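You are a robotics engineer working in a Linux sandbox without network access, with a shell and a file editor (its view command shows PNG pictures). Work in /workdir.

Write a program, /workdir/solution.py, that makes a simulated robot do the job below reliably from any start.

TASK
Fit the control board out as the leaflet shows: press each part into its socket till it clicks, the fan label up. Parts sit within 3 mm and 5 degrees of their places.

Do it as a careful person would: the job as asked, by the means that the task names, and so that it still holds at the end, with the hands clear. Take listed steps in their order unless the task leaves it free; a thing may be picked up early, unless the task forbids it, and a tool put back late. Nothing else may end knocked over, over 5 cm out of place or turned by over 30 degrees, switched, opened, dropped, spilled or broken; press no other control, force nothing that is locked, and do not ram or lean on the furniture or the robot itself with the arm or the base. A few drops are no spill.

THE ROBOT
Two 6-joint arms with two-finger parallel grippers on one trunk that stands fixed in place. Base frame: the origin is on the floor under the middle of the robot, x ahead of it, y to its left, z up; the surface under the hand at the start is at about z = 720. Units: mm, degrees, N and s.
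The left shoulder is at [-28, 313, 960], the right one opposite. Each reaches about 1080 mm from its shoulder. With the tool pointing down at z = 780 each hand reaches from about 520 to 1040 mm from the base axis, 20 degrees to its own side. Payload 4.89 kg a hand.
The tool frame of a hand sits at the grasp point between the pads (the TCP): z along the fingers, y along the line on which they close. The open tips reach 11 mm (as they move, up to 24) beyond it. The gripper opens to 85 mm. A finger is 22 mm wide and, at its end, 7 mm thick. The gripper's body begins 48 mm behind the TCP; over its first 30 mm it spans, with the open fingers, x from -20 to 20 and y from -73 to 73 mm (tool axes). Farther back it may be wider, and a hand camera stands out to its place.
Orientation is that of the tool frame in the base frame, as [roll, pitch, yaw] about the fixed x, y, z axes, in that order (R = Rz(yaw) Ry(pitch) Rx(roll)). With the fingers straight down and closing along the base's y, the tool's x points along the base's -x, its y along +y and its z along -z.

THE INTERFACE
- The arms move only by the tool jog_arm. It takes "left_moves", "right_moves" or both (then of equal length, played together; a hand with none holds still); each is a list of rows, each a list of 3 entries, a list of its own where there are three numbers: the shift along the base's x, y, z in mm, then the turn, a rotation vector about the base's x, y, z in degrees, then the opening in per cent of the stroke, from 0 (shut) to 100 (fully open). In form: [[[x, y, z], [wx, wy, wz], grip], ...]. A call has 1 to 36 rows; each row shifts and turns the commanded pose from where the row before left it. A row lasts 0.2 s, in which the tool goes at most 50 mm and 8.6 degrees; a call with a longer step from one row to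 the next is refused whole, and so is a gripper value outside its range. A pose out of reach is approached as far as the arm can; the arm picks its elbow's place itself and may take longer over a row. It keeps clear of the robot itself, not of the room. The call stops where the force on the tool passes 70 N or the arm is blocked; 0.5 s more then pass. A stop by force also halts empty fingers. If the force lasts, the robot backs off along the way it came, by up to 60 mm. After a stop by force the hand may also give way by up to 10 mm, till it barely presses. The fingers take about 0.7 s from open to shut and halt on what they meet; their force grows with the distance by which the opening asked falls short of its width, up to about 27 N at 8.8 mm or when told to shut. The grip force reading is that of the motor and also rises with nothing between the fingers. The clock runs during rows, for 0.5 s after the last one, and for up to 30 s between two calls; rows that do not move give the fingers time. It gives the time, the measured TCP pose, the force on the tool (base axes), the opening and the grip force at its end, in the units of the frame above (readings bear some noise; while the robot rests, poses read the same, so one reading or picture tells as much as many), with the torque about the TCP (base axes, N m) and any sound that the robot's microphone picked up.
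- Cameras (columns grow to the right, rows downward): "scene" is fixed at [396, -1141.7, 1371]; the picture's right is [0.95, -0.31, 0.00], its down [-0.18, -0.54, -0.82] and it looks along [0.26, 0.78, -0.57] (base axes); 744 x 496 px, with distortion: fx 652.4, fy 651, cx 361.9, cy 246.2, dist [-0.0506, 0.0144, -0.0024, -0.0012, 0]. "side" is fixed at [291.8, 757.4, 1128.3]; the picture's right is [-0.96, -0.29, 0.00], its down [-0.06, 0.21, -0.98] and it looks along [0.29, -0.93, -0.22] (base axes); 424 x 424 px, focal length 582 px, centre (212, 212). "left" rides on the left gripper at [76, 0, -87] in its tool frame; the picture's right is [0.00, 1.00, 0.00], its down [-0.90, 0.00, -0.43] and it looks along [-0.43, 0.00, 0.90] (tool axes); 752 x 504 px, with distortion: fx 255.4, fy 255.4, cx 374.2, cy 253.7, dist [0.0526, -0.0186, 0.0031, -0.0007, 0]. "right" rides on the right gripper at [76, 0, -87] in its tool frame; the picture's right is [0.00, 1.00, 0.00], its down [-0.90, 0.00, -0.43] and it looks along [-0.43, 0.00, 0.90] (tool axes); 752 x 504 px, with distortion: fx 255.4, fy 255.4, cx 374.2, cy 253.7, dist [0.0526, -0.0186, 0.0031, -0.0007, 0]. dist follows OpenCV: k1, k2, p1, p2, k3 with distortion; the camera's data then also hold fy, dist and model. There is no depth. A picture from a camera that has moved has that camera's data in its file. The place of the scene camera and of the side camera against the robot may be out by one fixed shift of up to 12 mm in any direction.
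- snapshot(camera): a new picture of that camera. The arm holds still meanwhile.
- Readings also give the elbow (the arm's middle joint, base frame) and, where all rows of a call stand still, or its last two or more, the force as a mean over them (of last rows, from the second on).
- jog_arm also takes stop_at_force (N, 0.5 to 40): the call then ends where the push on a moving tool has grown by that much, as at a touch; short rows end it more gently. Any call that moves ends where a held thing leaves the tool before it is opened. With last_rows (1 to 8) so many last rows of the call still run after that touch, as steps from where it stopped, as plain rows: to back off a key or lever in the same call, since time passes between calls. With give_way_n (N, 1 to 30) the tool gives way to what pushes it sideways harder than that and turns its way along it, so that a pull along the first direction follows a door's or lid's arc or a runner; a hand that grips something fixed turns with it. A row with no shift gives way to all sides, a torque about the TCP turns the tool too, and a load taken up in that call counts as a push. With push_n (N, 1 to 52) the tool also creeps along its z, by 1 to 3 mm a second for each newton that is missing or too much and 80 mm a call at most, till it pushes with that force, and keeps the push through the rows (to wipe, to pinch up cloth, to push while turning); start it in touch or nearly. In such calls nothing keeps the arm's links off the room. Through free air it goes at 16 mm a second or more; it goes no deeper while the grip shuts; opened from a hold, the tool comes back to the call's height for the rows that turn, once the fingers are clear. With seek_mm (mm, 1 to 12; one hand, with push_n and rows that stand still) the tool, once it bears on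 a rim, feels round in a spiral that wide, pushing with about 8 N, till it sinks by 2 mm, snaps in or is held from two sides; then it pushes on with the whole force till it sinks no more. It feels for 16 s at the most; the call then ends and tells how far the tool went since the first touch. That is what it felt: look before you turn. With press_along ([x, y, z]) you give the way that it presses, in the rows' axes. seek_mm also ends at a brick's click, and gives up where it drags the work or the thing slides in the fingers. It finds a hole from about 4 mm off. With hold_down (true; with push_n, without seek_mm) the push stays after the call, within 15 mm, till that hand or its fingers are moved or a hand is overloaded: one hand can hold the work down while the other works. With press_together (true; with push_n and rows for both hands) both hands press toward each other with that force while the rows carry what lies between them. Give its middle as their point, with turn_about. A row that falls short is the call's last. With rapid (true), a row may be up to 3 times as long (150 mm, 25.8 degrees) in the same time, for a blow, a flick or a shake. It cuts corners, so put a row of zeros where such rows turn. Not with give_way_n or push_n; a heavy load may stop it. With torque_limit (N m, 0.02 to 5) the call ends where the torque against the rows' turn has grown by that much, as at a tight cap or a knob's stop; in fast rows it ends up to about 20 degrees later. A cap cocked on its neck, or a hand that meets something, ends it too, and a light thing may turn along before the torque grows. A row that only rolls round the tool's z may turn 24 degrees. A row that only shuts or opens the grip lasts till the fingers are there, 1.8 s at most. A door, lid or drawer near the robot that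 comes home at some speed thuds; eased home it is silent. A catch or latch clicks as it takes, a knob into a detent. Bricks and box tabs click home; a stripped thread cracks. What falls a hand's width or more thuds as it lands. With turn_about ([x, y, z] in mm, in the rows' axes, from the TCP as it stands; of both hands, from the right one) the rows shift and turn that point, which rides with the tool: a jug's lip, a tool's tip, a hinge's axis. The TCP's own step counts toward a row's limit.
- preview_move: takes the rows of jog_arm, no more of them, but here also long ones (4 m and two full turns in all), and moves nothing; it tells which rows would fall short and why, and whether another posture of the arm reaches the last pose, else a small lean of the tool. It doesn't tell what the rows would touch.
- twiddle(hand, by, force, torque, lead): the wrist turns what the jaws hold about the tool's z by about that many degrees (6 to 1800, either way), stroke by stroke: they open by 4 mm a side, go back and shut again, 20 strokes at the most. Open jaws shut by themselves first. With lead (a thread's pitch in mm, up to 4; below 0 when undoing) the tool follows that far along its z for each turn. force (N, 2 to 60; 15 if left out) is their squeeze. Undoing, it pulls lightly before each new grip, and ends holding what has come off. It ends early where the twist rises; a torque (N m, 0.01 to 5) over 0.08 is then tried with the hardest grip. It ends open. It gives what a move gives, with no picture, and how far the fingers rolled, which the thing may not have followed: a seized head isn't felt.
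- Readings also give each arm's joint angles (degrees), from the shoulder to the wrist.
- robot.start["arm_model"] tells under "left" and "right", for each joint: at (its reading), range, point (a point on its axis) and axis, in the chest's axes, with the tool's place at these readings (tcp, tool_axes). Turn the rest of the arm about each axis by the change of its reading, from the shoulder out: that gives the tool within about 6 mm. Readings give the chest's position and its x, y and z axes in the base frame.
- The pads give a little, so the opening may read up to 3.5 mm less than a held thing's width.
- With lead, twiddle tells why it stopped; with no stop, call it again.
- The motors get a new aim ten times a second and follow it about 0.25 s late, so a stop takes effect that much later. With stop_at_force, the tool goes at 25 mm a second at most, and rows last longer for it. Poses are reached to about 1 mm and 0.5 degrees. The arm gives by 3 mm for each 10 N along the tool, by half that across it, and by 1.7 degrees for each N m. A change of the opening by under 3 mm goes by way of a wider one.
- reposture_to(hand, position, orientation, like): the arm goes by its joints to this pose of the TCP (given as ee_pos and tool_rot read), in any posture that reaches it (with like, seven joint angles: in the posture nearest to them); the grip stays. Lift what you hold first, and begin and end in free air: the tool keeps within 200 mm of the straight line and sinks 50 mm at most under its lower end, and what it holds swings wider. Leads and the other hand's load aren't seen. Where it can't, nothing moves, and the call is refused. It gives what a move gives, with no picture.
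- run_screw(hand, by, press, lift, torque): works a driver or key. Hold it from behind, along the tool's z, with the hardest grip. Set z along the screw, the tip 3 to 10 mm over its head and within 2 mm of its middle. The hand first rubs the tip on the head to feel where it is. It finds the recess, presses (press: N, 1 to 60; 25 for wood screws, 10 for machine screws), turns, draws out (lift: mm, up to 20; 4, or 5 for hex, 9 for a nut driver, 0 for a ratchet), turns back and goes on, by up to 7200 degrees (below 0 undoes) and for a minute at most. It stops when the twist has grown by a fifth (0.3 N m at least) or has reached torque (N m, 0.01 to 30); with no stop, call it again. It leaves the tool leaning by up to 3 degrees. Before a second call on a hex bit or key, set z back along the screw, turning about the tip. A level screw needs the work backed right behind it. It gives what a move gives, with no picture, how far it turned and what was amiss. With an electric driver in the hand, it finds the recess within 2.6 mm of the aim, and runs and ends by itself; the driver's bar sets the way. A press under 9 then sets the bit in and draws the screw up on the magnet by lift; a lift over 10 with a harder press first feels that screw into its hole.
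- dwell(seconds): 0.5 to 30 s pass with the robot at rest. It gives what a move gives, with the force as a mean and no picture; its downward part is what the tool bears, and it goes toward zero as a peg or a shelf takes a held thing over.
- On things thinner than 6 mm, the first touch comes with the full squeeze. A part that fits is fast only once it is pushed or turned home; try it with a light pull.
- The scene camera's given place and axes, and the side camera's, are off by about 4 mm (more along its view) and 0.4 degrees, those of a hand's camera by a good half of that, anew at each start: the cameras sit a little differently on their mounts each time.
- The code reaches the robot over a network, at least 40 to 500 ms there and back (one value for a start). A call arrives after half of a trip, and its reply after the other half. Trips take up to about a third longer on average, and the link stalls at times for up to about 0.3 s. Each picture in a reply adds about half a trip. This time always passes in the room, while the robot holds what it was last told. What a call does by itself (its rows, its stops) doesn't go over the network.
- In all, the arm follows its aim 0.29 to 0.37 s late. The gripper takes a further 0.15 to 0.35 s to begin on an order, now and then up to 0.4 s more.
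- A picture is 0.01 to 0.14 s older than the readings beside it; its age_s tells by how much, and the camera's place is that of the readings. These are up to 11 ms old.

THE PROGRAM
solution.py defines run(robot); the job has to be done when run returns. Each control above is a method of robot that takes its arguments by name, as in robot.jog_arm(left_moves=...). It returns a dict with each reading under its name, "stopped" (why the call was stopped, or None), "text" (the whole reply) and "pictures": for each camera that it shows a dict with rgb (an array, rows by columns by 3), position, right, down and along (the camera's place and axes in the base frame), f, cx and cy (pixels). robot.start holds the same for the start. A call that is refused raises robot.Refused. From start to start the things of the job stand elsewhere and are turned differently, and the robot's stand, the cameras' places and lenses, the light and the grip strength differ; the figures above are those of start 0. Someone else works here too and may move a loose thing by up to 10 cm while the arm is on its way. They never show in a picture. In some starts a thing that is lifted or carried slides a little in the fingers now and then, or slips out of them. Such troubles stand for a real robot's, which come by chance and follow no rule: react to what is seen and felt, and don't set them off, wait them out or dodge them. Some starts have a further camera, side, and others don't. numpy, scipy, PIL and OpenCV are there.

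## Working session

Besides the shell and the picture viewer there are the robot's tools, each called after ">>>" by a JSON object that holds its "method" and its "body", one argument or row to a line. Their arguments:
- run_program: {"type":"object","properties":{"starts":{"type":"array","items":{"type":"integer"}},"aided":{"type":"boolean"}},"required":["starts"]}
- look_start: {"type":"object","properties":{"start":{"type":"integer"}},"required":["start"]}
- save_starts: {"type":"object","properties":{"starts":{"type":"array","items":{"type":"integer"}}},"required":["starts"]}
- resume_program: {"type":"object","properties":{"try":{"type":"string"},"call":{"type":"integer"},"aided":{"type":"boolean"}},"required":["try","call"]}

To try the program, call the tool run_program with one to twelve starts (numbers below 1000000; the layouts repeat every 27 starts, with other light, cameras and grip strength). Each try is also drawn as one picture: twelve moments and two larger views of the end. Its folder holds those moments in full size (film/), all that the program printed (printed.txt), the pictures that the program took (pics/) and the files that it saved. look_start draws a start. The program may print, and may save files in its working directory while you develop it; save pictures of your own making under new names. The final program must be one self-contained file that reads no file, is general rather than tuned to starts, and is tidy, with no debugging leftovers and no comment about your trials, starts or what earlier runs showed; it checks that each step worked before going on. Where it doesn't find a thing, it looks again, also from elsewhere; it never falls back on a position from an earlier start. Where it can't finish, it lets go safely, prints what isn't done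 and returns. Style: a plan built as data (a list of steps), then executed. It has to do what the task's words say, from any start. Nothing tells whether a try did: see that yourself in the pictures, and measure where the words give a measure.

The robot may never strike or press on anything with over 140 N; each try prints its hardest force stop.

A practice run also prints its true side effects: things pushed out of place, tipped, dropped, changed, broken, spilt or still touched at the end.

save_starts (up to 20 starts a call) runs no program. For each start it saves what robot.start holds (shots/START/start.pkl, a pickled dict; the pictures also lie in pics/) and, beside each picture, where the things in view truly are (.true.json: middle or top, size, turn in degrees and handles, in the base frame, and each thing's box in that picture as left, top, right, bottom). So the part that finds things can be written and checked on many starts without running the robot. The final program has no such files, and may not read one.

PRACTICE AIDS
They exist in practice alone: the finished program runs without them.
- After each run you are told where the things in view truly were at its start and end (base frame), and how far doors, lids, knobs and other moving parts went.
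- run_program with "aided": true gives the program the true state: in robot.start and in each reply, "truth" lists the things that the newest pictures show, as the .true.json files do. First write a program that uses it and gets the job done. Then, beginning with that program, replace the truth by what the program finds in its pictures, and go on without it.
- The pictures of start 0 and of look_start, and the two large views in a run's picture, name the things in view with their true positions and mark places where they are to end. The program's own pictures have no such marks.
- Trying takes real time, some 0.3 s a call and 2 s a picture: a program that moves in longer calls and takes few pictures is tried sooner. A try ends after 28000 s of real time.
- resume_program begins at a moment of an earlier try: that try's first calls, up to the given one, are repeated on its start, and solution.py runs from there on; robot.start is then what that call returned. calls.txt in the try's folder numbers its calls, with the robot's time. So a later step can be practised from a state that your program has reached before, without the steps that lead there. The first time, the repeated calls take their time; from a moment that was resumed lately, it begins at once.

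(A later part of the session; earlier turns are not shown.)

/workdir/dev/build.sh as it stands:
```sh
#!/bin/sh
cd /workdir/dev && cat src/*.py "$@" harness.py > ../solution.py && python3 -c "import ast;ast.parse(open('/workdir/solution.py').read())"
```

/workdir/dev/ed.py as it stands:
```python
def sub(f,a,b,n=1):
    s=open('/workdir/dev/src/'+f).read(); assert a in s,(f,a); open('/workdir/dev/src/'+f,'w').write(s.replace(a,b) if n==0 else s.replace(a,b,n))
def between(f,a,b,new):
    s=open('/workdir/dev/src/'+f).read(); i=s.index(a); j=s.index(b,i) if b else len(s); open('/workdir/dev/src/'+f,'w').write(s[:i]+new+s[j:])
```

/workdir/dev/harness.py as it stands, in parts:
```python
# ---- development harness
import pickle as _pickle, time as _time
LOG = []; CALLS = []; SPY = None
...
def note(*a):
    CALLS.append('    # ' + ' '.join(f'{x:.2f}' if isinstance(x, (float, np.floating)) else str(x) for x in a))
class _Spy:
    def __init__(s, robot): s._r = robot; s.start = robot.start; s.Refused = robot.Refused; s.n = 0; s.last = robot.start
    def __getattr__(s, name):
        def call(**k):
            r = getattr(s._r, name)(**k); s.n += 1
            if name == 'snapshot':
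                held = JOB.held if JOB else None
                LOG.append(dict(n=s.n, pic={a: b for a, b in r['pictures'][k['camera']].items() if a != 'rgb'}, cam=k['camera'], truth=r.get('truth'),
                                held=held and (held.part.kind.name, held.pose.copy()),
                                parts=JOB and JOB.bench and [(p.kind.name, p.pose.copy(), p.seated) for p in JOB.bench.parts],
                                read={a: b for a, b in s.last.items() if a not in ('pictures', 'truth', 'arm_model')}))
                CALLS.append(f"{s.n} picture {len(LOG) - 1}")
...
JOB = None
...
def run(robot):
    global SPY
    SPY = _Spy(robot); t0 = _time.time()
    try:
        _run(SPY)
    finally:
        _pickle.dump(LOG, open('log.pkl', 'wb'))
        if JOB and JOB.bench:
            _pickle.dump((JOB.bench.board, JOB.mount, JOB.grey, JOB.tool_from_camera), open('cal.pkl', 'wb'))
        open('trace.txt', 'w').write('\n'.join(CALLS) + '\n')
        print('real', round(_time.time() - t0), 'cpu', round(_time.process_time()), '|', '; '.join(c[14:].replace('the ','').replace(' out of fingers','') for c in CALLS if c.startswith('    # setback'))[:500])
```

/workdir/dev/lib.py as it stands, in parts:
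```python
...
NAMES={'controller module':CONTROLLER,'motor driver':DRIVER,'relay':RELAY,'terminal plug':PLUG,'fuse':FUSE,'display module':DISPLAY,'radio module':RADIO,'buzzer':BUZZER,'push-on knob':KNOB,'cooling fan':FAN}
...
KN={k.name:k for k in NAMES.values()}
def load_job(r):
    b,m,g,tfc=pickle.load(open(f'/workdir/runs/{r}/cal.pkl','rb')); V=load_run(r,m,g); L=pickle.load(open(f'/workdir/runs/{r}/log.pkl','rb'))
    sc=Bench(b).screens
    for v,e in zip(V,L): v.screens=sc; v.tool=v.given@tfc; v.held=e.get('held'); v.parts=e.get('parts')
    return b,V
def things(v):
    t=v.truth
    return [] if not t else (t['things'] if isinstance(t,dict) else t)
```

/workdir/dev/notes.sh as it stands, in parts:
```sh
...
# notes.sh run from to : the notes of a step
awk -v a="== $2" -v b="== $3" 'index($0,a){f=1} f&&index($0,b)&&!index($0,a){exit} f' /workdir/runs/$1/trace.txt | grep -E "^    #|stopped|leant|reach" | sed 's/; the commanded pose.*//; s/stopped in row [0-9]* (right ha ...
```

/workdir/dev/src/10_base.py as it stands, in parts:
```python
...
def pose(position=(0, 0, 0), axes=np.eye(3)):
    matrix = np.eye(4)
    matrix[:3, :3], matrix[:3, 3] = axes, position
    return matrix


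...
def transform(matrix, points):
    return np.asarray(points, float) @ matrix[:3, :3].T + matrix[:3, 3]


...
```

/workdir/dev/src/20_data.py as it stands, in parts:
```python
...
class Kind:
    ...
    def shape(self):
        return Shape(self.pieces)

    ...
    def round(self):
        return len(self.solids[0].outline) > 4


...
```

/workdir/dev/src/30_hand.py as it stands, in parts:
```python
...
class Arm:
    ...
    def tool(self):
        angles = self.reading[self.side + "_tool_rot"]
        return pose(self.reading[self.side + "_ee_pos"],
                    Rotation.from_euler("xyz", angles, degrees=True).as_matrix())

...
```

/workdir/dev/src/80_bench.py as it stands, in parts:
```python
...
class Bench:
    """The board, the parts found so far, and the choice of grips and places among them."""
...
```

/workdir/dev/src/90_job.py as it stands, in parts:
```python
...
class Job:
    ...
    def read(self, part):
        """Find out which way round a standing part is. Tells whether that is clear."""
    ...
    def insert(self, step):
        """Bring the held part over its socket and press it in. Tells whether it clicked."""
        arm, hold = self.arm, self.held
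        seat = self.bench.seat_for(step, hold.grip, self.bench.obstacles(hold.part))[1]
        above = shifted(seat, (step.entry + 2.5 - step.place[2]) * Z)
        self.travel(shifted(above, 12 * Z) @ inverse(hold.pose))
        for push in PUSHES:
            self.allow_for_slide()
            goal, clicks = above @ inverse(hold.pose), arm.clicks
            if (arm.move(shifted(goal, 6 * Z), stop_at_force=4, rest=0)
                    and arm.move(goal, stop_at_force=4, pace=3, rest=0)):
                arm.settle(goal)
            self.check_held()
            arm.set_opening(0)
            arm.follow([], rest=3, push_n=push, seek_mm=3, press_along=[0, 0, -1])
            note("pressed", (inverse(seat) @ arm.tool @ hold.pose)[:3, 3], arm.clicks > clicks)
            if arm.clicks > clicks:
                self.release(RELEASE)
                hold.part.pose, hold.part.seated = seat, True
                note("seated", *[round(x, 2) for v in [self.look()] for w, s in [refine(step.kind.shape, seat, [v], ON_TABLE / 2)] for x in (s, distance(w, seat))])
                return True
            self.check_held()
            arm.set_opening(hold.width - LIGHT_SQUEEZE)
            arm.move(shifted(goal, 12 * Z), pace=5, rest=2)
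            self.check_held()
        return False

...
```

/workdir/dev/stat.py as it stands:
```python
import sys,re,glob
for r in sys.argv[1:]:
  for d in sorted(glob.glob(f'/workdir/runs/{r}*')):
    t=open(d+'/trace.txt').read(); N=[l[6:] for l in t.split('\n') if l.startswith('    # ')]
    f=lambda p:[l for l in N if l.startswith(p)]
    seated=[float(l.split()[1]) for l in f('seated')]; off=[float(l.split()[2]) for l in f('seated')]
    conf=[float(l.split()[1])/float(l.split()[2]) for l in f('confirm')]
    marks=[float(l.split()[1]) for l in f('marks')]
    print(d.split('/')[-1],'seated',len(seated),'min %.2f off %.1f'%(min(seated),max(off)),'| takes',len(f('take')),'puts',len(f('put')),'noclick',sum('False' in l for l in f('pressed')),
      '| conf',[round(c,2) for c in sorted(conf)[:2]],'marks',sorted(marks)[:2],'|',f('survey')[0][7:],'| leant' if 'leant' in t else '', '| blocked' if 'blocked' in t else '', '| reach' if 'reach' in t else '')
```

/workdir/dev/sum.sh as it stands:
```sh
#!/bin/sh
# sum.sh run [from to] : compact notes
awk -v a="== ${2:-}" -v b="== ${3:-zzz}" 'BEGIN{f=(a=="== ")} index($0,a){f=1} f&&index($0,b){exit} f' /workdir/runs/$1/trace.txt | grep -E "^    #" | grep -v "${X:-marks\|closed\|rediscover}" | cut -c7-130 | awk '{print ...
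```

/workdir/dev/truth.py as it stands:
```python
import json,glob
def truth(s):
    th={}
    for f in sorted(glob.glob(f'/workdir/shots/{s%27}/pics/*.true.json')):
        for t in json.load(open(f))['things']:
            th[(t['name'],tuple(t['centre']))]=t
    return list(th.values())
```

>>> {"method": "run_program", "body": {
  "starts": [1,3,12,4,5,6],
  "aided": true
}}

```text
start 1: the program ran to its end; ended at 929 s after 393 calls; force stops 0; side effects: none; picture: runs/019_start1/film.png
truly, at the start (base frame, mm): controller module middle [507.0, -332.0, 729.0], turned 140.0 degrees; motor driver middle [961.0, -89.0, 731.0], turned 80.0 degrees; motor driver middle [777.0, -60.0, 731.0], turned 156.0 degrees; motor driver middle [519.0, -88.0, 731.0], turned 60.0 degrees; relay middle [689.0, -147.0, 732.0], turned 94.0 degrees; relay middle [608.0, -104.0, 732.0], turned -139.0 degrees; terminal plug middle [701.0, -507.0, 731.0], turned -120.0 degrees; terminal plug middle [634.0, -603.0, 731.0], turned -83.0 degrees; terminal plug middle [833.0, -342.0, 731.0], turned -112.0 degrees; fuse middle [842.0, -269.0, 724.0], turned -91.0 degrees; fuse middle [504.0, -155.0, 724.0], turned -40.0 degrees; display module middle [718.0, -45.0, 729.0], turned -68.0 degrees; radio module middle [516.0, -257.0, 729.0], turned -35.0 degrees; buzzer middle [697.0, -592.0, 730.0], turned -179.0 degrees; push-on knob middle [852.0, -442.0, 728.0], turned 32.0 degrees; cooling fan middle [900.0, -646.0, 727.0], turned -8.0 degrees
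truly, at the end (base frame, mm): controller module middle [737.0, -261.0, 743.0], turned -90.0 degrees; motor driver middle [739.0, -376.0, 745.0], turned -90.0 degrees; motor driver middle [739.0, -416.0, 745.0], turned -89.0 degrees; motor driver middle [739.0, -336.0, 745.0], turned -90.0 degrees; relay middle [789.0, -284.0, 746.0], turned -90.0 degrees; relay middle [789.0, -241.0, 746.0], turned -90.0 degrees; terminal plug middle [787.0, -375.0, 744.0], turned 90.0 degrees; terminal plug middle [787.0, -335.0, 744.0], turned -90.0 degrees; terminal plug middle [787.0, -415.0, 744.0], turned -90.0 degrees; fuse middle [683.0, -436.0, 747.0], turned -90.0 degrees; fuse middle [683.0, -390.0, 747.0], turned 90.0 degrees; display module middle [685.0, -252.0, 743.0], turned -90.0 degrees; radio module middle [683.0, -344.0, 742.0], turned -90.0 degrees; buzzer middle [741.0, -450.0, 744.0], turned 86.0 degrees; push-on knob middle [683.0, -302.0, 748.0], turned 30.0 degrees; cooling fan middle [739.0, -376.0, 769.0], turned 0.0 degrees
real 670 cpu 89 |

start 3: the program ran to its end; ended at 966 s after 435 calls; force stops 0; side effects: none; picture: runs/019_start3/film.png
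truly, at the start (base frame, mm): controller module middle [497.0, -348.0, 729.0], turned 78.0 degrees; motor driver middle [743.0, -72.0, 731.0], turned -86.0 degrees; motor driver middle [586.0, -378.0, 731.0], turned 104.0 degrees; motor driver middle [648.0, -165.0, 731.0], turned 20.0 degrees; relay middle [496.0, -130.0, 732.0], turned 1.0 degrees; relay middle [715.0, -156.0, 732.0], turned 139.0 degrees; terminal plug middle [730.0, -573.0, 731.0], turned 24.0 degrees; terminal plug middle [778.0, -504.0, 731.0], turned -164.0 degrees; terminal plug middle [706.0, -523.0, 731.0], turned -64.0 degrees; fuse middle [830.0, -205.0, 727.0], turned -1.0 degrees; fuse middle [840.0, -430.0, 724.0], turned 134.0 degrees; display module middle [676.0, -89.0, 729.0], turned 48.0 degrees; radio module middle [582.0, -621.0, 729.0], turned -61.0 degrees; buzzer middle [831.0, -590.0, 730.0], turned 171.0 degrees; push-on knob middle [626.0, -570.0, 728.0], turned 38.0 degrees; cooling fan middle [598.0, -493.0, 727.0], turned 33.0 degrees
truly, at the end (base frame, mm): controller module middle [737.0, -261.0, 743.0], turned -90.0 degrees; motor driver middle [739.0, -416.0, 745.0], turned -90.0 degrees; motor driver middle [739.0, -336.0, 745.0], turned -90.0 degrees; motor driver middle [739.0, -376.0, 745.0], turned -90.0 degrees; relay middle [789.0, -242.0, 746.0], turned -90.0 degrees; relay middle [789.0, -284.0, 746.0], turned -90.0 degrees; terminal plug middle [787.0, -375.0, 744.0], turned -90.0 degrees; terminal plug middle [787.0, -415.0, 744.0], turned 90.0 degrees; terminal plug middle [787.0, -335.0, 744.0], turned -90.0 degrees; fuse middle [683.0, -436.0, 747.0], turned -90.0 degrees; fuse middle [683.0, -389.0, 747.0], turned 90.0 degrees; display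 module middle [685.0, -252.0, 743.0], turned -90.0 degrees; radio module middle [683.0, -344.0, 742.0], turned -90.0 degrees; buzzer middle [741.0, -450.0, 745.0], turned 96.0 degrees; push-on knob middle [683.0, -302.0, 748.0], turned 68.0 degrees; cooling fan middle [739.0, -376.0, 769.0], turned 90.0 degrees
real 716 cpu 88 | display slipped

start 12: the program did not end by itself; ended at 715 s after 312 calls; force stops 0; side effects: none; picture: runs/019_start12/film.png
truly, at the start (base frame, mm): controller module middle [594.0, -402.0, 729.0], turned 92.0 degrees; motor driver middle [576.0, -268.0, 731.0], turned 151.0 degrees; motor driver middle [491.0, -269.0, 731.0], turned -46.0 degrees; motor driver middle [734.0, -179.0, 731.0], turned -9.0 degrees; relay middle [515.0, -353.0, 732.0], turned 38.0 degrees; relay middle [743.0, -76.0, 732.0], turned -104.0 degrees; terminal plug middle [627.0, -605.0, 731.0], turned -126.0 degrees; terminal plug middle [527.0, -614.0, 731.0], turned 27.0 degrees; terminal plug middle [693.0, -584.0, 731.0], turned 115.0 degrees; fuse middle [639.0, -478.0, 726.0], turned -146.0 degrees; fuse middle [911.0, -135.0, 724.0], turned 104.0 degrees; display module middle [611.0, -175.0, 729.0], turned -166.0 degrees; radio module middle [782.0, -118.0, 729.0], turned 97.0 degrees; buzzer middle [455.0, -391.0, 730.0], turned 44.0 degrees; push-on knob middle [556.0, -461.0, 728.0], turned 127.0 degrees; cooling fan middle [607.0, -690.0, 727.0], turned 155.0 degrees
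truly, at the end (base frame, mm): controller module middle [737.0, -311.0, 743.0], turned -90.0 degrees; motor driver middle [739.0, -426.0, 745.0], turned -89.0 degrees; motor driver middle [739.0, -386.0, 745.0], turned -90.0 degrees; motor driver middle [739.0, -466.0, 745.0], turned -90.0 degrees; relay middle [789.0, -292.0, 746.0], turned -90.0 degrees; relay middle [789.0, -334.0, 746.0], turned -90.0 degrees; terminal plug middle [787.0, -426.0, 744.0], turned 90.0 degrees; terminal plug middle [787.0, -386.0, 744.0], turned 90.0 degrees; terminal plug middle [787.0, -466.0, 744.0], turned 90.0 degrees; fuse middle [683.0, -486.0, 747.0], turned 90.0 degrees; fuse middle [683.0, -440.0, 747.0], turned 90.0 degrees; display module middle [685.0, -302.0, 743.0], turned -90.0 degrees; radio module middle [683.0, -394.0, 742.0], turned -90.0 degrees; buzzer middle [455.0, -391.0, 730.0], turned 44.0 degrees; push-on knob middle [556.0, -461.0, 728.0], turned 127.0 degrees; cooling fan middle [607.0, -690.0, 727.0], turned 155.0 degrees

start 4: the program did not end by itself; ended at 958 s after 393 calls; force stops 0; side effects: none; picture: runs/019_start4/film.png
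truly, at the start (base frame, mm): controller module middle [615.0, -399.0, 729.0], turned 149.0 degrees; motor driver middle [777.0, -197.0, 731.0], turned 41.0 degrees; motor driver middle [727.0, -198.0, 731.0], turned -86.0 degrees; motor driver middle [542.0, -309.0, 731.0], turned 174.0 degrees; relay middle [606.0, -481.0, 732.0], turned -148.0 degrees; relay middle [860.0, -185.0, 732.0], turned 73.0 degrees; terminal plug middle [737.0, -614.0, 731.0], turned -87.0 degrees; terminal plug middle [603.0, -539.0, 731.0], turned -147.0 degrees; terminal plug middle [742.0, -247.0, 731.0], turned -164.0 degrees; fuse middle [535.0, -255.0, 724.0], turned 76.0 degrees; fuse middle [665.0, -224.0, 724.0], turned -126.0 degrees; display module middle [596.0, -297.0, 729.0], turned 175.0 degrees; radio module middle [512.0, -515.0, 729.0], turned -16.0 degrees; buzzer middle [838.0, -376.0, 730.0], turned -166.0 degrees; push-on knob middle [547.0, -585.0, 728.0], turned 29.0 degrees; cooling fan middle [675.0, -688.0, 727.0], turned 62.0 degrees
truly, at the end (base frame, mm): controller module middle [737.0, -361.0, 743.0], turned -90.0 degrees; motor driver middle [739.0, -436.0, 745.0], turned -90.0 degrees; motor driver middle [739.0, -476.0, 745.0], turned -90.0 degrees; motor driver middle [739.0, -516.0, 745.0], turned -90.0 degrees; relay middle [789.0, -383.0, 746.0], turned -90.0 degrees; relay middle [789.0, -342.0, 746.0], turned -90.0 degrees; terminal plug middle [787.0, -516.0, 744.0], turned -90.0 degrees; terminal plug middle [787.0, -476.0, 744.0], turned 90.0 degrees; terminal plug middle [787.0, -435.0, 744.0], turned 90.0 degrees; fuse middle [683.0, -536.0, 747.0], turned 90.0 degrees; fuse middle [683.0, -490.0, 747.0], turned 90.0 degrees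; display module middle [685.0, -351.0, 743.0], turned -90.0 degrees; radio module middle [683.0, -444.0, 742.0], turned -90.0 degrees; buzzer middle [741.0, -550.0, 744.0], turned 91.0 degrees; push-on knob middle [683.0, -402.0, 748.0], turned 59.0 degrees; cooling fan middle [675.0, -688.0, 727.0], turned 62.0 degrees

start 5: the simulator could not run this start; take another

start 6: the program ran to its end; ended at 1060 s after 465 calls; force stops 0; side effects: none; picture: runs/019_start6/film.png
truly, at the start (base frame, mm): controller module middle [519.0, -302.0, 729.0], turned -31.0 degrees; motor driver middle [450.0, -606.0, 731.0], turned 155.0 degrees; motor driver middle [546.0, -381.0, 731.0], turned 163.0 degrees; motor driver middle [549.0, -436.0, 731.0], turned -9.0 degrees; relay middle [694.0, -462.0, 732.0], turned -47.0 degrees; relay middle [280.0, -555.0, 732.0], turned -100.0 degrees; terminal plug middle [476.0, -669.0, 731.0], turned 163.0 degrees; terminal plug middle [590.0, -729.0, 731.0], turned -14.0 degrees; terminal plug middle [375.0, -651.0, 731.0], turned -95.0 degrees; fuse middle [593.0, -441.0, 724.0], turned 178.0 degrees; fuse middle [745.0, -314.0, 724.0], turned 74.0 degrees; display module middle [481.0, -378.0, 729.0], turned -170.0 degrees; radio module middle [687.0, -523.0, 729.0], turned 166.0 degrees; buzzer middle [549.0, -797.0, 730.0], turned 31.0 degrees; push-on knob middle [612.0, -816.0, 728.0], turned 51.0 degrees; cooling fan middle [362.0, -549.0, 727.0], turned -31.0 degrees
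truly, at the end (base frame, mm): controller module middle [587.0, -511.0, 743.0], turned -90.0 degrees; motor driver middle [589.0, -586.0, 745.0], turned -90.0 degrees; motor driver middle [589.0, -626.0, 745.0], turned -90.0 degrees; motor driver middle [589.0, -666.0, 745.0], turned -91.0 degrees; relay middle [639.0, -534.0, 746.0], turned -90.0 degrees; relay middle [639.0, -492.0, 746.0], turned -90.0 degrees; terminal plug middle [637.0, -626.0, 744.0], turned 90.0 degrees; terminal plug middle [637.0, -666.0, 744.0], turned 90.0 degrees; terminal plug middle [637.0, -586.0, 744.0], turned -90.0 degrees; fuse middle [533.0, -686.0, 747.0], turned 90.0 degrees; fuse middle [533.0, -640.0, 747.0], turned 90.0 degrees; display module middle [535.0, -502.0, 743.0], turned -90.0 degrees; radio module middle [533.0, -595.0, 743.0], turned -90.0 degrees; buzzer middle [591.0, -700.0, 744.0], turned 85.0 degrees; push-on knob middle [533.0, -552.0, 748.0], turned 44.0 degrees; cooling fan middle [589.0, -626.0, 769.0], turned 0.0 degrees
real 791 cpu 105 | relay slipped; buzzer slipped
```

```bash
cd /workdir/runs; for r in 019_start12 019_start4 019_start5; do ls $r; tail -5 $r/printed.txt; tail -3 $r/calls.txt | cut -c1-200; done; free -m; df -h /workdir /tmp | cat; du -sh /workdir/runs; dmesg 2>/dev/null | tail -5; cat /sys/fs/cgroup/memory.max /sys/fs/cgroup/memory.peak /sys/fs/cgroup/memory.events 2>/dev/null; ps aux --sort=-rss | head -5 | cut -c1-200
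```

```text
calls.txt
film
film.png
pics
printed.txt
solution.py
310 706.2 s snapshot
311 712.2 s jog_arm
312 715.3 s jog_arm
calls.txt
film
film.png
pics
printed.txt
solution.py
391 952.3 s snapshot
392 957.4 s jog_arm
393 957.8 s snapshot
pics
printed.txt
solution.py
Not done: the terminal plug is not on M2: there is no way to take the terminal plug where it lies.
Not done: the terminal plug is not on M3: there is no way to take the terminal plug where it lies.
               total        used        free      shared  buff/cache   available
Mem:            3984         315        3730          13         124        3668
Swap:              0           0           0
Filesystem      Size  Used Avail Use% Mounted on
/dev/vda        252G  2.8G   79G   4% /
/dev/vda        252G  2.8G   79G   4% /
1.2G	/workdir/runs
USER       PID %CPU %MEM    VSZ   RSS TTY      STAT START   TIME COMMAND
root         1  0.2  0.3  65740 13556 ?        S<Ll Dec22   1:00 /process_api --firecracker-init --addr 0.0.0.0:2024 --max-ws-buffer-size 32768 --block-local-connections --log-vsock-port 5002 --contro
agent     4921  0.0  0.1   7112  4232 ?        R    01:45   0:00 ps aux --sort=-rss
agent     4923  0.0  0.0   7696  3388 ?        S    01:45   0:00 cut -c1-200tail: cannot open '019_start5/calls.txt' for reading: No such file or directory
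```

```bash
cd /workdir/dev; python3 stat.py 019_start1/ 019_start3 019_start6 018_start2 2>&1 | tail -4; ls ../runs/019_start5/pics | wc -l; ls ../runs/019_start5/pics | tail -3; python3 - <<'E'
from lib import *
b=None
for t in truth(5):
    if t['name'] in NAMES or True: print(t['name'][:14],t['centre'],t['yaw'],t['tilt'],end=' | ')
E
for r in 019_start1 019_start3 019_start6; do ./sum.sh $r BZ "the shaft"; done
```

```text
  File "/workdir/dev/stat.py", line 4, in <module>
    t=open(d+'/trace.txt').read(); N=[l[6:] for l in t.split('\n') if l.startswith('    # ')]
      ~~~~^^^^^^^^^^^^^^^^
NotADirectoryError: [Errno 20] Not a directory: '/workdir/runs/019_start1/cal.pkl/trace.txt'
96
206_right.png
208_right.json
208_right.png
controller mod [398.0, -104.0, 729.0] 20.0 0 | motor driver [501.0, -282.0, 731.0] -5.0 0 | motor driver [466.0, -31.0, 731.0] -65.0 0 | motor driver [577.0, -79.0, 731.0] -65.0 0 | relay [511.0, -449.0, 732.0] 130.0 0 | relay [473.0, -388.0, 732.0] -109.0 0 | terminal plug [729.0, -567.0, 731.0] -169.0 0 | terminal plug [611.0, -530.0, 731.0] -121.0 0 | terminal plug [707.0, -505.0, 731.0] 172.0 0 | fuse [778.0, -80.0, 724.0] -135.0 90 | fuse [688.0, -44.0, 724.0] -96.0 90 | display module [481.0, -216.0, 729.0] 22.0 0 | radio module [508.0, -617.0, 729.0] 9.0 0 | buzzer [419.0, -523.0, 730.0] 76.0 0 | push-on knob [642.0, -93.0, 728.0] -101.0 0 | cooling fan [655.0, -605.0, 727.0] 139.0 0 | == BZ | confirm 0.8 0.7 0.1 | matches 0.784/2 0.784/1 | take buzzer [696.4 -591.8 730.5] w 21.8 34.8 tilt 0.0 True True | hold 0.7 0.7 [-1.2 0. 2.0] 3.7 | hold 0.7 0.7 [-0.8 -0. 0.8] -1.7 | pressed [-0.4 0.7 0.1] True | seated 0.6 0.22
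== BZ | confirm 0.8 0.7 0.4 | matches 0.804/1 0.803/1 | take buzzer [831.2 -589.2 730.5] w 21.8 34.8 tilt 0.0 True True | hold 0.7 0.7 [-2.1 -0. 3.2] 2.2 | hold 0.6 0.7 [-1.6 -0. 1.0] -6.6 | pressed [-0.5 0.2 0.] True | seated 0.6 0.06
== BZ | confirm 0.8 0.7 0.7 | matches 0.797/0 0.796/1 | take buzzer [549.0 -796.1 730.5] w 21.8 34.8 tilt 0.0 True True | hold 0.7 0.7 [-0.8 0. 1.4] 4.3 | setback the buzzer slipped out of the fingers
guess [549.7 -795.6 730.5] 0.8 | found buzzer [549.7 -795.6 730.5] tilt 0.0 0.8 | confirm 0.7 0.8 0.6 | matches 0.821/1 0.820/1 | take buzzer [549.1 -795.6 730.5] w 21.8 34.8 tilt 0.0 True True | hold 0.7 0.7 [-1.7 0. 2.8] 2.4 | hold 0.6 0.7 [-0.8 -0. 0.5] -4.0 | pressed [-0.3 0.0 0.1] True | seated 0.6 0.22
```

```bash
cd /workdir/dev; mv stat.py runstat.py; sed -i "s#glob.glob(f'/workdir/runs/{r}\*')#glob.glob(f'/workdir/runs/{r}')#" runstat.py; python3 runstat.py 019_start1 019_start3 019_start6 018_start2; cat e6.py
```

```text
019_start1 seated 16 min 0.57 off 2.6 | takes 18 puts 2 noclick 0 | conf [0.8, 0.86] marks [1.58, 1.59] | [('motor driver', 1)] 0.66   
019_start3 seated 16 min 0.58 off 1.0 | takes 20 puts 3 noclick 2 | conf [0.92, 0.93] marks [0.92, 0.96] | [] 0.62   
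019_start6 seated 16 min 0.56 off 3.1 | takes 22 puts 5 noclick 2 | conf [0.83, 0.83] marks [0.77, 1.75] | [] 0.66   
018_start2 seated 16 min 0.45 off 1.0 | takes 40 puts 10 noclick 0 | conf [0.85, 0.88] marks [1.01, 1.62] | [('motor driver', 1)] 0.56   
from lib import *
from collections import Counter
BP={0:(783,-396),1:(732,-345),2:(733,-445),3:(733,-345),4:(733,-445),5:(633,-345),6:(583,-596),7:(733,-445),8:(833,-346),9:(683,-445),10:(733,-345),11:(733,-345),12:(733,-396),13:(733,-445),14:(883,-396),15:(733,-345),16:(683,-395),17:(733,-345),18:(683,-445),19:(783,-445),20:(833,-345),21:(783,-395),22:(783,-395),23:(683,-495),24:(733,-345),25:(733,-395),26:(783,-445)}
t=time.time(); print([(k.name,len(k.grips)) for k in NAMES.values()],time.time()-t)
for s in (map(int,sys.argv[1:]) if sys.argv[1:] else range(27)):
    B=Bench(upright(*BP[s],732,-90)); t0=time.time()
    for t in truth(s):
        k,T=true_pose(t); B.parts.append(Part(k,T,[]))
    now=pose((600,-400,900),tool_axes(0)); out=[]
    for st in PLAN:
        p=[p for p in B.parts if p.kind is st.kind and not p.seated][0]
        for it in range(4):
            try: g,o,d=B.grip_for(p,st)
            except Setback as e: out.append(f'{st.socket}:NOWAY{transform(inverse(B.board),p.middle).round()[:2]}'); break
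            tl=p.pose@g.tool
            if d:
                if s==0 or o-g.width<10 or st.kind is FUSE or g.cost>4.5: out.append(f'{st.socket}:w{g.width:.0f}+{o-g.width:.0f}t{tilt_of(tl):.0f}'+(f'z{(g.tool@pose((0,0,tip_reach(g.width))))[2,3]:.1f}' if s==0 else ''))
                break
            bx=B.obstacles(p); r=B.rest_for(p,st,g,bx); p.pose=r[1]; out.append(f'{st.socket}>t{tilt_of(tl):.0f}+{o-g.width:.0f}c{g.cost:.1f}'+('' if g.flat else f'PINCH w{g.width:.0f}'))
        p.pose=B.board@pose(st.place); p.seated=True
    print(s,round(time.time()-t0),*out,flush=True)
```

View /workdir/runs/019_start5/pics/208_right.png

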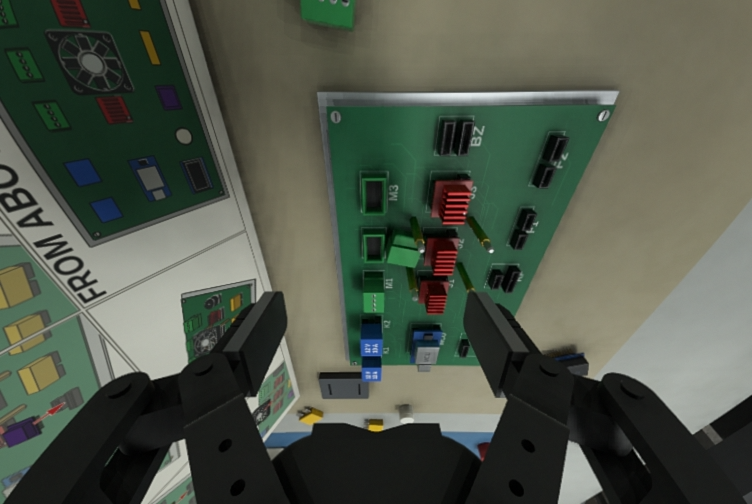

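```bash
cd /workdir/dev; python3 - <<'E'
from ed import *
sub('90_job.py','hold.part.pose, hold.part.seated = seat, True','hold.part.pose, hold.part.views, hold.part.seated = seat, [], True')
s=open('harness.py').read()
s=s.replace("import pickle as _pickle, time as _time","import pickle as _pickle, time as _time, resource as _res")
s=s.replace('''for x in a))
''','''for x in a))
    if a[0] in ('==', 'setback'): _dump()
def _dump():
    _pickle.dump(LOG, open('log.pkl', 'wb'))
    if JOB and JOB.bench:
        _pickle.dump((JOB.bench.board, JOB.mount, JOB.grey, JOB.tool_from_camera), open('cal.pkl', 'wb'))
        _pickle.dump([(p.kind.name, p.pose.copy(), p.seated) for p in JOB.bench.parts], open('parts.pkl', 'wb'))
    open('trace.txt', 'w').write('\\n'.join(CALLS) + f'\\nmem {_res.getrusage(0).ru_maxrss // 1024}\\n')
''',1)
i=s.index("        _pickle.dump(LOG, open('log.pkl', 'wb'))\n        if JOB"); j=s.index("        print('real'")
s=s[:i]+"        _dump()\n"+s[j:]
s=s.replace("round(_time.process_time()), '|'","round(_time.process_time()), 'mem', _res.getrusage(0).ru_maxrss // 1024, '|'")
open('harness.py','w').write(s)
E
cat > t_stop.py <<'E'


_gf = Bench.grip_for
def _stop_gf(self, *a):
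    try: return _gf(self, *a)
    except Setback: raise SystemExit
Bench.grip_for = _stop_gf
E
./build.sh t_stop.py
cat > mon.sh <<'E'
#!/bin/sh
while true; do echo "$(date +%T) $(free -m | awk 'NR==2{print $3}') $(ps -eo rss,user,comm --sort=-rss | awk 'NR>1&&NR<4{printf "%d:%s ", $1/1024,$2}')"; sleep 3; done > /tmp/mon.txt
E
chmod +x mon.sh; (setsid nohup ./mon.sh >/dev/null 2>&1 &) ; for r in 019_start3 019_start6; do grep -B12 -A12 "pressed.*False" ../runs/$r/trace.txt | grep "#" | cut -c1-120; echo; done
```

```text
    # closed 29.00
    # hold 0.65 0.72 [ 0.73 -0.    0.15] 2.25
    # hold 0.40 0.45 [-1.06 -0.    0.5 ] -2.07
    # pressed [-0.2  -2.73  0.4 ] False
    # hold 0.44 0.46 [-1.35 -0.    1.04] -3.04
    # pressed [-0.21 -3.76  0.64] False
    # put down [ 610.81 -145.21  747.54] 45.00 part tilt 90.00

    # hold 0.58 0.64 [-1.74 -0.    2.9 ] 3.55
    # hold 0.49 0.57 [1.17 0.   2.09] 5.31
    # pressed [ 0.    3.63 -1.78] False
    # hold 0.50 0.59 [-1.84 -0.    4.41] 13.03
    # pressed [-0.47  3.07 -1.59] False
    # put down [ 443.73 -855.74  755.96] 0.01 part tilt 0.01
```

>>> {"method": "run_program", "body": {
  "starts": [5],
  "aided": true
}}

```text
start 5: the program ran to its end; ended at 772 s after 376 calls; force stops 0; side effects: none; picture: runs/020_start5/film.png
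truly, at the start (base frame, mm): controller module middle [398.0, -104.0, 729.0], turned 20.0 degrees; motor driver middle [501.0, -282.0, 731.0], turned -5.0 degrees; motor driver middle [466.0, -31.0, 731.0], turned -65.0 degrees; motor driver middle [577.0, -79.0, 731.0], turned -65.0 degrees; relay middle [511.0, -449.0, 732.0], turned 130.0 degrees; relay middle [473.0, -388.0, 732.0], turned -109.0 degrees; terminal plug middle [729.0, -567.0, 731.0], turned -169.0 degrees; terminal plug middle [611.0, -530.0, 731.0], turned -121.0 degrees; terminal plug middle [707.0, -505.0, 731.0], turned 172.0 degrees; fuse middle [778.0, -80.0, 724.0], turned -135.0 degrees; fuse middle [688.0, -44.0, 724.0], turned -96.0 degrees; display module middle [481.0, -216.0, 729.0], turned 22.0 degrees; radio module middle [508.0, -617.0, 729.0], turned 9.0 degrees; buzzer middle [419.0, -523.0, 730.0], turned 76.0 degrees; push-on knob middle [642.0, -93.0, 728.0], turned -101.0 degrees; cooling fan middle [655.0, -605.0, 727.0], turned 139.0 degrees
truly, at the end (base frame, mm): controller module middle [637.0, -261.0, 743.0], turned -90.0 degrees; motor driver middle [639.0, -416.0, 745.0], turned -91.0 degrees; motor driver middle [639.0, -336.0, 745.0], turned -90.0 degrees; motor driver middle [639.0, -376.0, 745.0], turned -90.0 degrees; relay middle [689.0, -284.0, 746.0], turned -90.0 degrees; relay middle [689.0, -242.0, 746.0], turned -90.0 degrees; terminal plug middle [687.0, -376.0, 744.0], turned 90.0 degrees; terminal plug middle [687.0, -336.0, 744.0], turned -90.0 degrees; terminal plug middle [687.0, -416.0, 744.0], turned 90.0 degrees; fuse middle [583.0, -390.0, 747.0], turned 90.0 degrees; fuse middle [583.0, -436.0, 747.0], turned 90.0 degrees; display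 module middle [585.0, -252.0, 743.0], turned -90.0 degrees; radio module middle [583.0, -344.0, 742.0], turned -90.0 degrees; buzzer middle [641.0, -450.0, 744.0], turned 87.0 degrees; push-on knob middle [583.0, -302.0, 748.0], turned -127.0 degrees; cooling fan middle [639.0, -376.0, 769.0], turned -180.0 degrees
real 536 cpu 55 mem 463 | display slipped
```

```bash
cd /workdir/dev; sort -k2 -n /tmp/mon.txt | tail -2; cat holds.py; for r in 019_start3 019_start6; do grep -B16 "pressed.*False" ../runs/$r/trace.txt | sed 's/; the commanded pose is now the measured one//; s/stopped in row [0-9]* (right hand): //; s/{.push_n.*}/PUSH/' | cut -c1-210 | head -28; echo; done
```

```text
from lib import *
for r in sys.argv[1:]:
    b,V=load_job(r)
    for v in V:
        if v.held:
            k=KN[v.held[0]]; T=v.tool@v.held[1]; c=k.corners; mid=transform(T,(c.min(0)+c.max(0))/2)
            ts=[t for t in things(v) if NAMES.get(t['name']) is k]
            if not ts: print(v.n,k.name,'not in truth'); continue
            t=min(ts,key=lambda t:np.linalg.norm(t['centre']-mid))
            print(r,v.n,k.name,((t['centre']-mid)@v.tool[:3,:3]).round(1),'yaw',round(wrap(t['yaw']-bearing(T[:,0]))),'tilt',t['tilt'])
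261 t=583.9 [650.0, -145.1, 786.8] [-179.9, -45.0, 179.7] F[0.0, 0.0, 0.9] w42.0   
262 t=586.9 [614.8, -143.9, 750.0] [179.4, -44.8, -179.8] F[0.3, -0.6, -0.4] w42.0 {'stop_at_force': 6}  
263 t=588.0 [609.9, -145.5, 747.0] [-179.9, -45.0, 179.7] F[0.4, 0.0, -1.3] w42.0 {'stop_at_force': 6}  
264 t=589.8 [609.9, -145.5, 747.1] [-179.9, -45.0, 179.7] F[0.1, -0.3, -0.8] w29.0   
    # closed 29.00
265 t=591.1 [609.9, -145.5, 747.0] [-179.9, -45.0, 179.7] F[0.3, -0.3, 0.0] w29.0   
266 picture 62
    # hold 0.65 0.72 [ 0.73 -0.    0.15] 2.25
267 t=592.9 [610.0, -146.1, 759.1] [-179.9, -45.0, 179.7] F[-0.1, 0.8, 0.2] w29.0   
268 t=598.8 [658.7, -432.9, 784.8] [-179.7, 44.9, 179.9] F[-0.4, -0.2, -0.8] w29.0   
269 picture 63
    # hold 0.40 0.45 [-1.06 -0.    0.5 ] -2.07
270 t=600.1 [660.8, -435.8, 779.5] [179.7, 45.0, 179.9] F[0.2, 0.2, -0.7] w29.0 {'stop_at_force': 4}  
271 t=601.8 [661.3, -434.9, 772.6] [-179.7, 44.9, -179.6] F[-0.2, -0.1, -0.7] w29.0 {'stop_at_force': 4}  
272 t=603.4 [661.3, -434.9, 772.6] [-179.7, 44.9, -179.6] F[0.2, 0.6, -0.7] w29.0   
273 t=607.7 [662.2, -435.4, 762.4] [-179.8, 47.6, -179.7] F[-0.4, -0.1, 2.1] w29.0 PUSH it sank and bears again, or is held from two sides the right tool went since the first touch: [1.2, -0.2, -7.9]
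    # pressed [-0.2  -2.73  0.4 ] False
274 t=609.1 [662.1, -435.4, 762.3] [-179.8, 47.7, -179.7] F[-0.2, -0.4, 1.5] w29.0   
275 t=611.6 [660.4, -435.7, 785.3] [-179.8, 44.9, -179.6] F[1.5, 0.3, 0.5] w29.0   
276 picture 64
    # hold 0.44 0.46 [-1.35 -0.    1.04] -3.04
277 t=612.9 [660.6, -434.9, 779.0] [179.6, 45.0, 179.4] F[0.0, 0.3, 0.3] w29.0 {'stop_at_force': 4}  
278 t=614.4 [660.9, -434.8, 771.5] [-179.8, 44.9, -179.6] F[0.3, 0.8, 0.3] w29.0 {'stop_at_force': 4}  
279 t=616.2 [660.9, -434.9, 771.4] [-179.8, 44.9, -179.6] F[0.1, -0.2, 0.0] w29.0   
280 t=621.8 [659.9, -435.4, 759.6] [-179.6, 54.4, -179.5] F[-0.8, 0.4, 2.4] w29.0 PUSH it sank and bears again, or is held from two sides the right tool went since the first touch: [-1.0, -0.3, -10.6]
    # pressed [-0.21 -3.76  0.64] False

124 t=283.6 [413.9, -805.7, 751.7] [179.3, -1.0, 120.0] F[0.2, 0.5, -0.1] w37.3 {'stop_at_force': 6}  
125 t=284.7 [413.4, -806.3, 747.7] [179.3, -0.9, 120.0] F[-0.5, 0.1, 1.0] w37.3 {'stop_at_force': 6}  
126 t=287.0 [412.5, -806.0, 747.8] [179.8, -0.7, 120.0] F[-0.6, -0.3, -0.1] w23.8   
    # closed 23.80
127 t=288.3 [412.5, -806.0, 747.7] [179.8, -0.7, 120.0] F[-0.1, 0.8, -0.5] w23.8   
128 picture 36
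    # hold 0.58 0.64 [-1.74 -0.    2.9 ] 3.55
129 t=290.1 [413.3, -806.3, 760.2] [179.8, -0.7, 120.0] F[0.5, 0.4, -0.3] w23.8   
130 t=296.9 [638.1, -492.4, 791.2] [179.8, 0.0, 0.1] F[-0.4, -0.6, -0.9] w23.8   
131 picture 37
    # hold 0.49 0.57 [1.17 0.   2.09] 5.31
132 t=298.1 [640.0, -491.4, 784.7] [179.8, 0.1, 0.1] F[0.7, 0.1, -0.8] w23.8 {'stop_at_force': 4}  
133 t=299.8 [641.0, -492.1, 778.8] [-179.7, -0.2, -0.5] F[-0.6, 0.3, -0.6] w23.8 {'stop_at_force': 4}  
134 t=300.7 [640.1, -491.6, 778.8] [-179.8, -0.2, -0.5] F[0.7, -0.1, -0.3] w23.8   
135 t=302.2 [640.1, -491.7, 778.8] [-179.8, -0.2, -0.5] F[-0.2, -0.3, -0.8] w23.8   
136 t=320.3 [643.2, -491.8, 767.5] [-179.8, -0.2, -1.3] F[-1.0, 1.8, 7.5] w23.8 PUSH  the right tool went since the first touch: [3.0, -0.2, 0.0]
    # pressed [ 0.    3.63 -1.78] False
137 t=322.1 [643.1, -491.8, 767.6] [-179.8, -0.1, -1.3] F[0.3, 0.4, 0.0] w23.8   
138 t=324.5 [640.8, -493.2, 787.0] [179.7, 0.1, 1.2] F[0.7, -0.3, -0.4] w23.8   
139 picture 38
    # hold 0.50 0.59 [-1.84 -0.    4.41] 13.03
140 t=325.7 [638.2, -491.7, 785.0] [-179.8, -0.2, 0.2] F[0.8, -0.3, -1.0] w23.8 {'stop_at_force': 4}  
141 t=327.4 [639.9, -491.1, 778.9] [-179.8, -0.2, -0.3] F[-0.1, 0.3, 0.2] w23.8 {'stop_at_force': 4}  
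142 t=328.9 [640.0, -491.0, 778.8] [179.7, 0.1, -0.3] F[1.4, 0.6, -0.3] w23.8   
143 t=347.0 [642.7, -491.2, 767.7] [180.0, -0.1, -1.1] F[-0.1, 3.0, 8.0] w23.8 PUSH  the right tool went since the first touch: [2.7, 0.1, 0.0]
    # pressed [-0.47  3.07 -1.59] False
sort: cannot read: /tmp/mon.txt: No such file or directory
```

```bash
cd /workdir/dev; which setsid nohup; (nohup ./mon.sh >/dev/null 2>&1 &); cat > h1.py <<'E'
from lib import *
# in-hand data set: (kind, hold, reference view, later view, true shift, true tilt)
D=[]
for r in ['019_start1','019_start3','019_start6','020_start5','018_start2']:
    b,V=load_job(r); ref=None
    for i,v in enumerate(V):
        if not v.held: continue
        k=KN[v.held[0]]
        if not V[i-1].held: ref=v; continue
        T=v.tool@ref.held[1]; mid=transform(T,k.shape.middle)
        t=min([t for t in things(v) if NAMES.get(t['name']) is k],key=lambda t:np.linalg.norm(t['centre']-mid))
        d=(t['centre']-mid)@v.tool[:3,:3]
        D.append((r,v.n,k.name,ref.held[1],ref,v,d,t['tilt']))
        if np.abs(d).max()>2 or t['tilt']>2: print(r,v.n,k.name,d,t['tilt'])
    last=[v for v in V if v.truth][-8:]
    tl={(t['name'][:6],tuple(t['centre'])):t['tilt'] for v in last for t in things(v) if t['name'] in NAMES and t['centre'][2]>741 and t['tilt']}
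    print(r,'tilts',tl)
print(len(D)); pickle.dump(D,open('/tmp/D.pkl','wb'))
E
python3 h1.py; cat /tmp/mon.txt | tail -2
```

```text
/bin/nohup
019_start1 tilts {('fuse', (683.0, -436.0, 747.0)): 1, ('radio ', (683.0, -344.0, 742.0)): 1}
019_start3 35 controller [1.24 0.11 3.45] 0
019_start3 tilts {('fuse', (683.0, -436.0, 747.0)): 1}
019_start6 34 controller [-0.18 -0.23  2.59] 2
019_start6 131 relay [-0.72 -0.06 -7.94] 179
019_start6 139 relay [-0.65 -0.23 -8.35] 179
019_start6 377 radio [0.2  0.61 2.4 ] 0
019_start6 tilts {('contro', (587.0, -511.0, 743.0)): 1, ('fuse', (533.0, -686.0, 747.0)): 1, ('radio ', (533.0, -595.0, 743.0)): 10, ('push-o', (534.0, -552.0, 774.0)): 1, ('coolin', (588.0, -627.0, 792.0)): 1}
020_start5 tilts {('fuse', (583.0, -436.0, 747.0)): 1}
018_start2 74 controller [-0.33  0.66 -1.3 ] 3
018_start2 tilts {('contro', (737.0, -361.0, 743.0)): 1, ('fuse', (683.0, -536.0, 747.0)): 1, ('radio ', (683.0, -444.0, 742.0)): 1}
84
01:57:32 659 359:agent 17:root 
01:57:35 766 468:agent 17:root which: no setsid in (/usr/local/sbin:/usr/local/bin:/usr/sbin:/usr/bin:/sbin:/bin)
```

```bash
cd /workdir; ls; ls dev dev/src; wc -l dev/src/*; tail -3 /tmp/mon.txt; cat dev/build.sh
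```

```text
dev
mont.py
pics
runs
shots
solution.py
start0
survey.py
dev:
ba.py
ba0.pkl
ba1.pkl
ba2.py
base.py
build.sh
cal.pkl
cal0.pkl
cam.py
chaos.sh
cols.pkl
crops.py
e1.py
e2.py
e3.py
e4.py
e5.py
e6.py
e7.py
e8.py
e9.py
ed.py
f1.py
f2.py
f3.py
f4.py
f5.py
f6.py
f7.py
f8.py
f9.py
h1.py
harness.py
holds.py
lib.py
mon.sh
notes.sh
rect.py
runstat.py
show.py
src
src_v1
sum.sh
t_chaos.py
t_hand.py
t_prev.py
t_stop.py
t_survey.py
t_x.py
truth.py

dev/src:
10_base.py
15_shape.py
20_data.py
30_hand.py
40_view.py
50_board.py
60_match.py
65_find.py
70_grip.py
80_bench.py
90_job.py
  115 dev/src/10_base.py
  125 dev/src/15_shape.py
  127 dev/src/20_data.py
  161 dev/src/30_hand.py
  129 dev/src/40_view.py
  104 dev/src/50_board.py
  110 dev/src/60_match.py
  129 dev/src/65_find.py
  136 dev/src/70_grip.py
  218 dev/src/80_bench.py
  307 dev/src/90_job.py
 1661 total
01:58:26 339 17:root 13:root 
01:58:29 339 17:root 13:root 
01:58:32 339 17:root 13:root 
#!/bin/sh
cd /workdir/dev && cat src/*.py "$@" harness.py > ../solution.py && python3 -c "import ast;ast.parse(open('/workdir/solution.py').read())"
```

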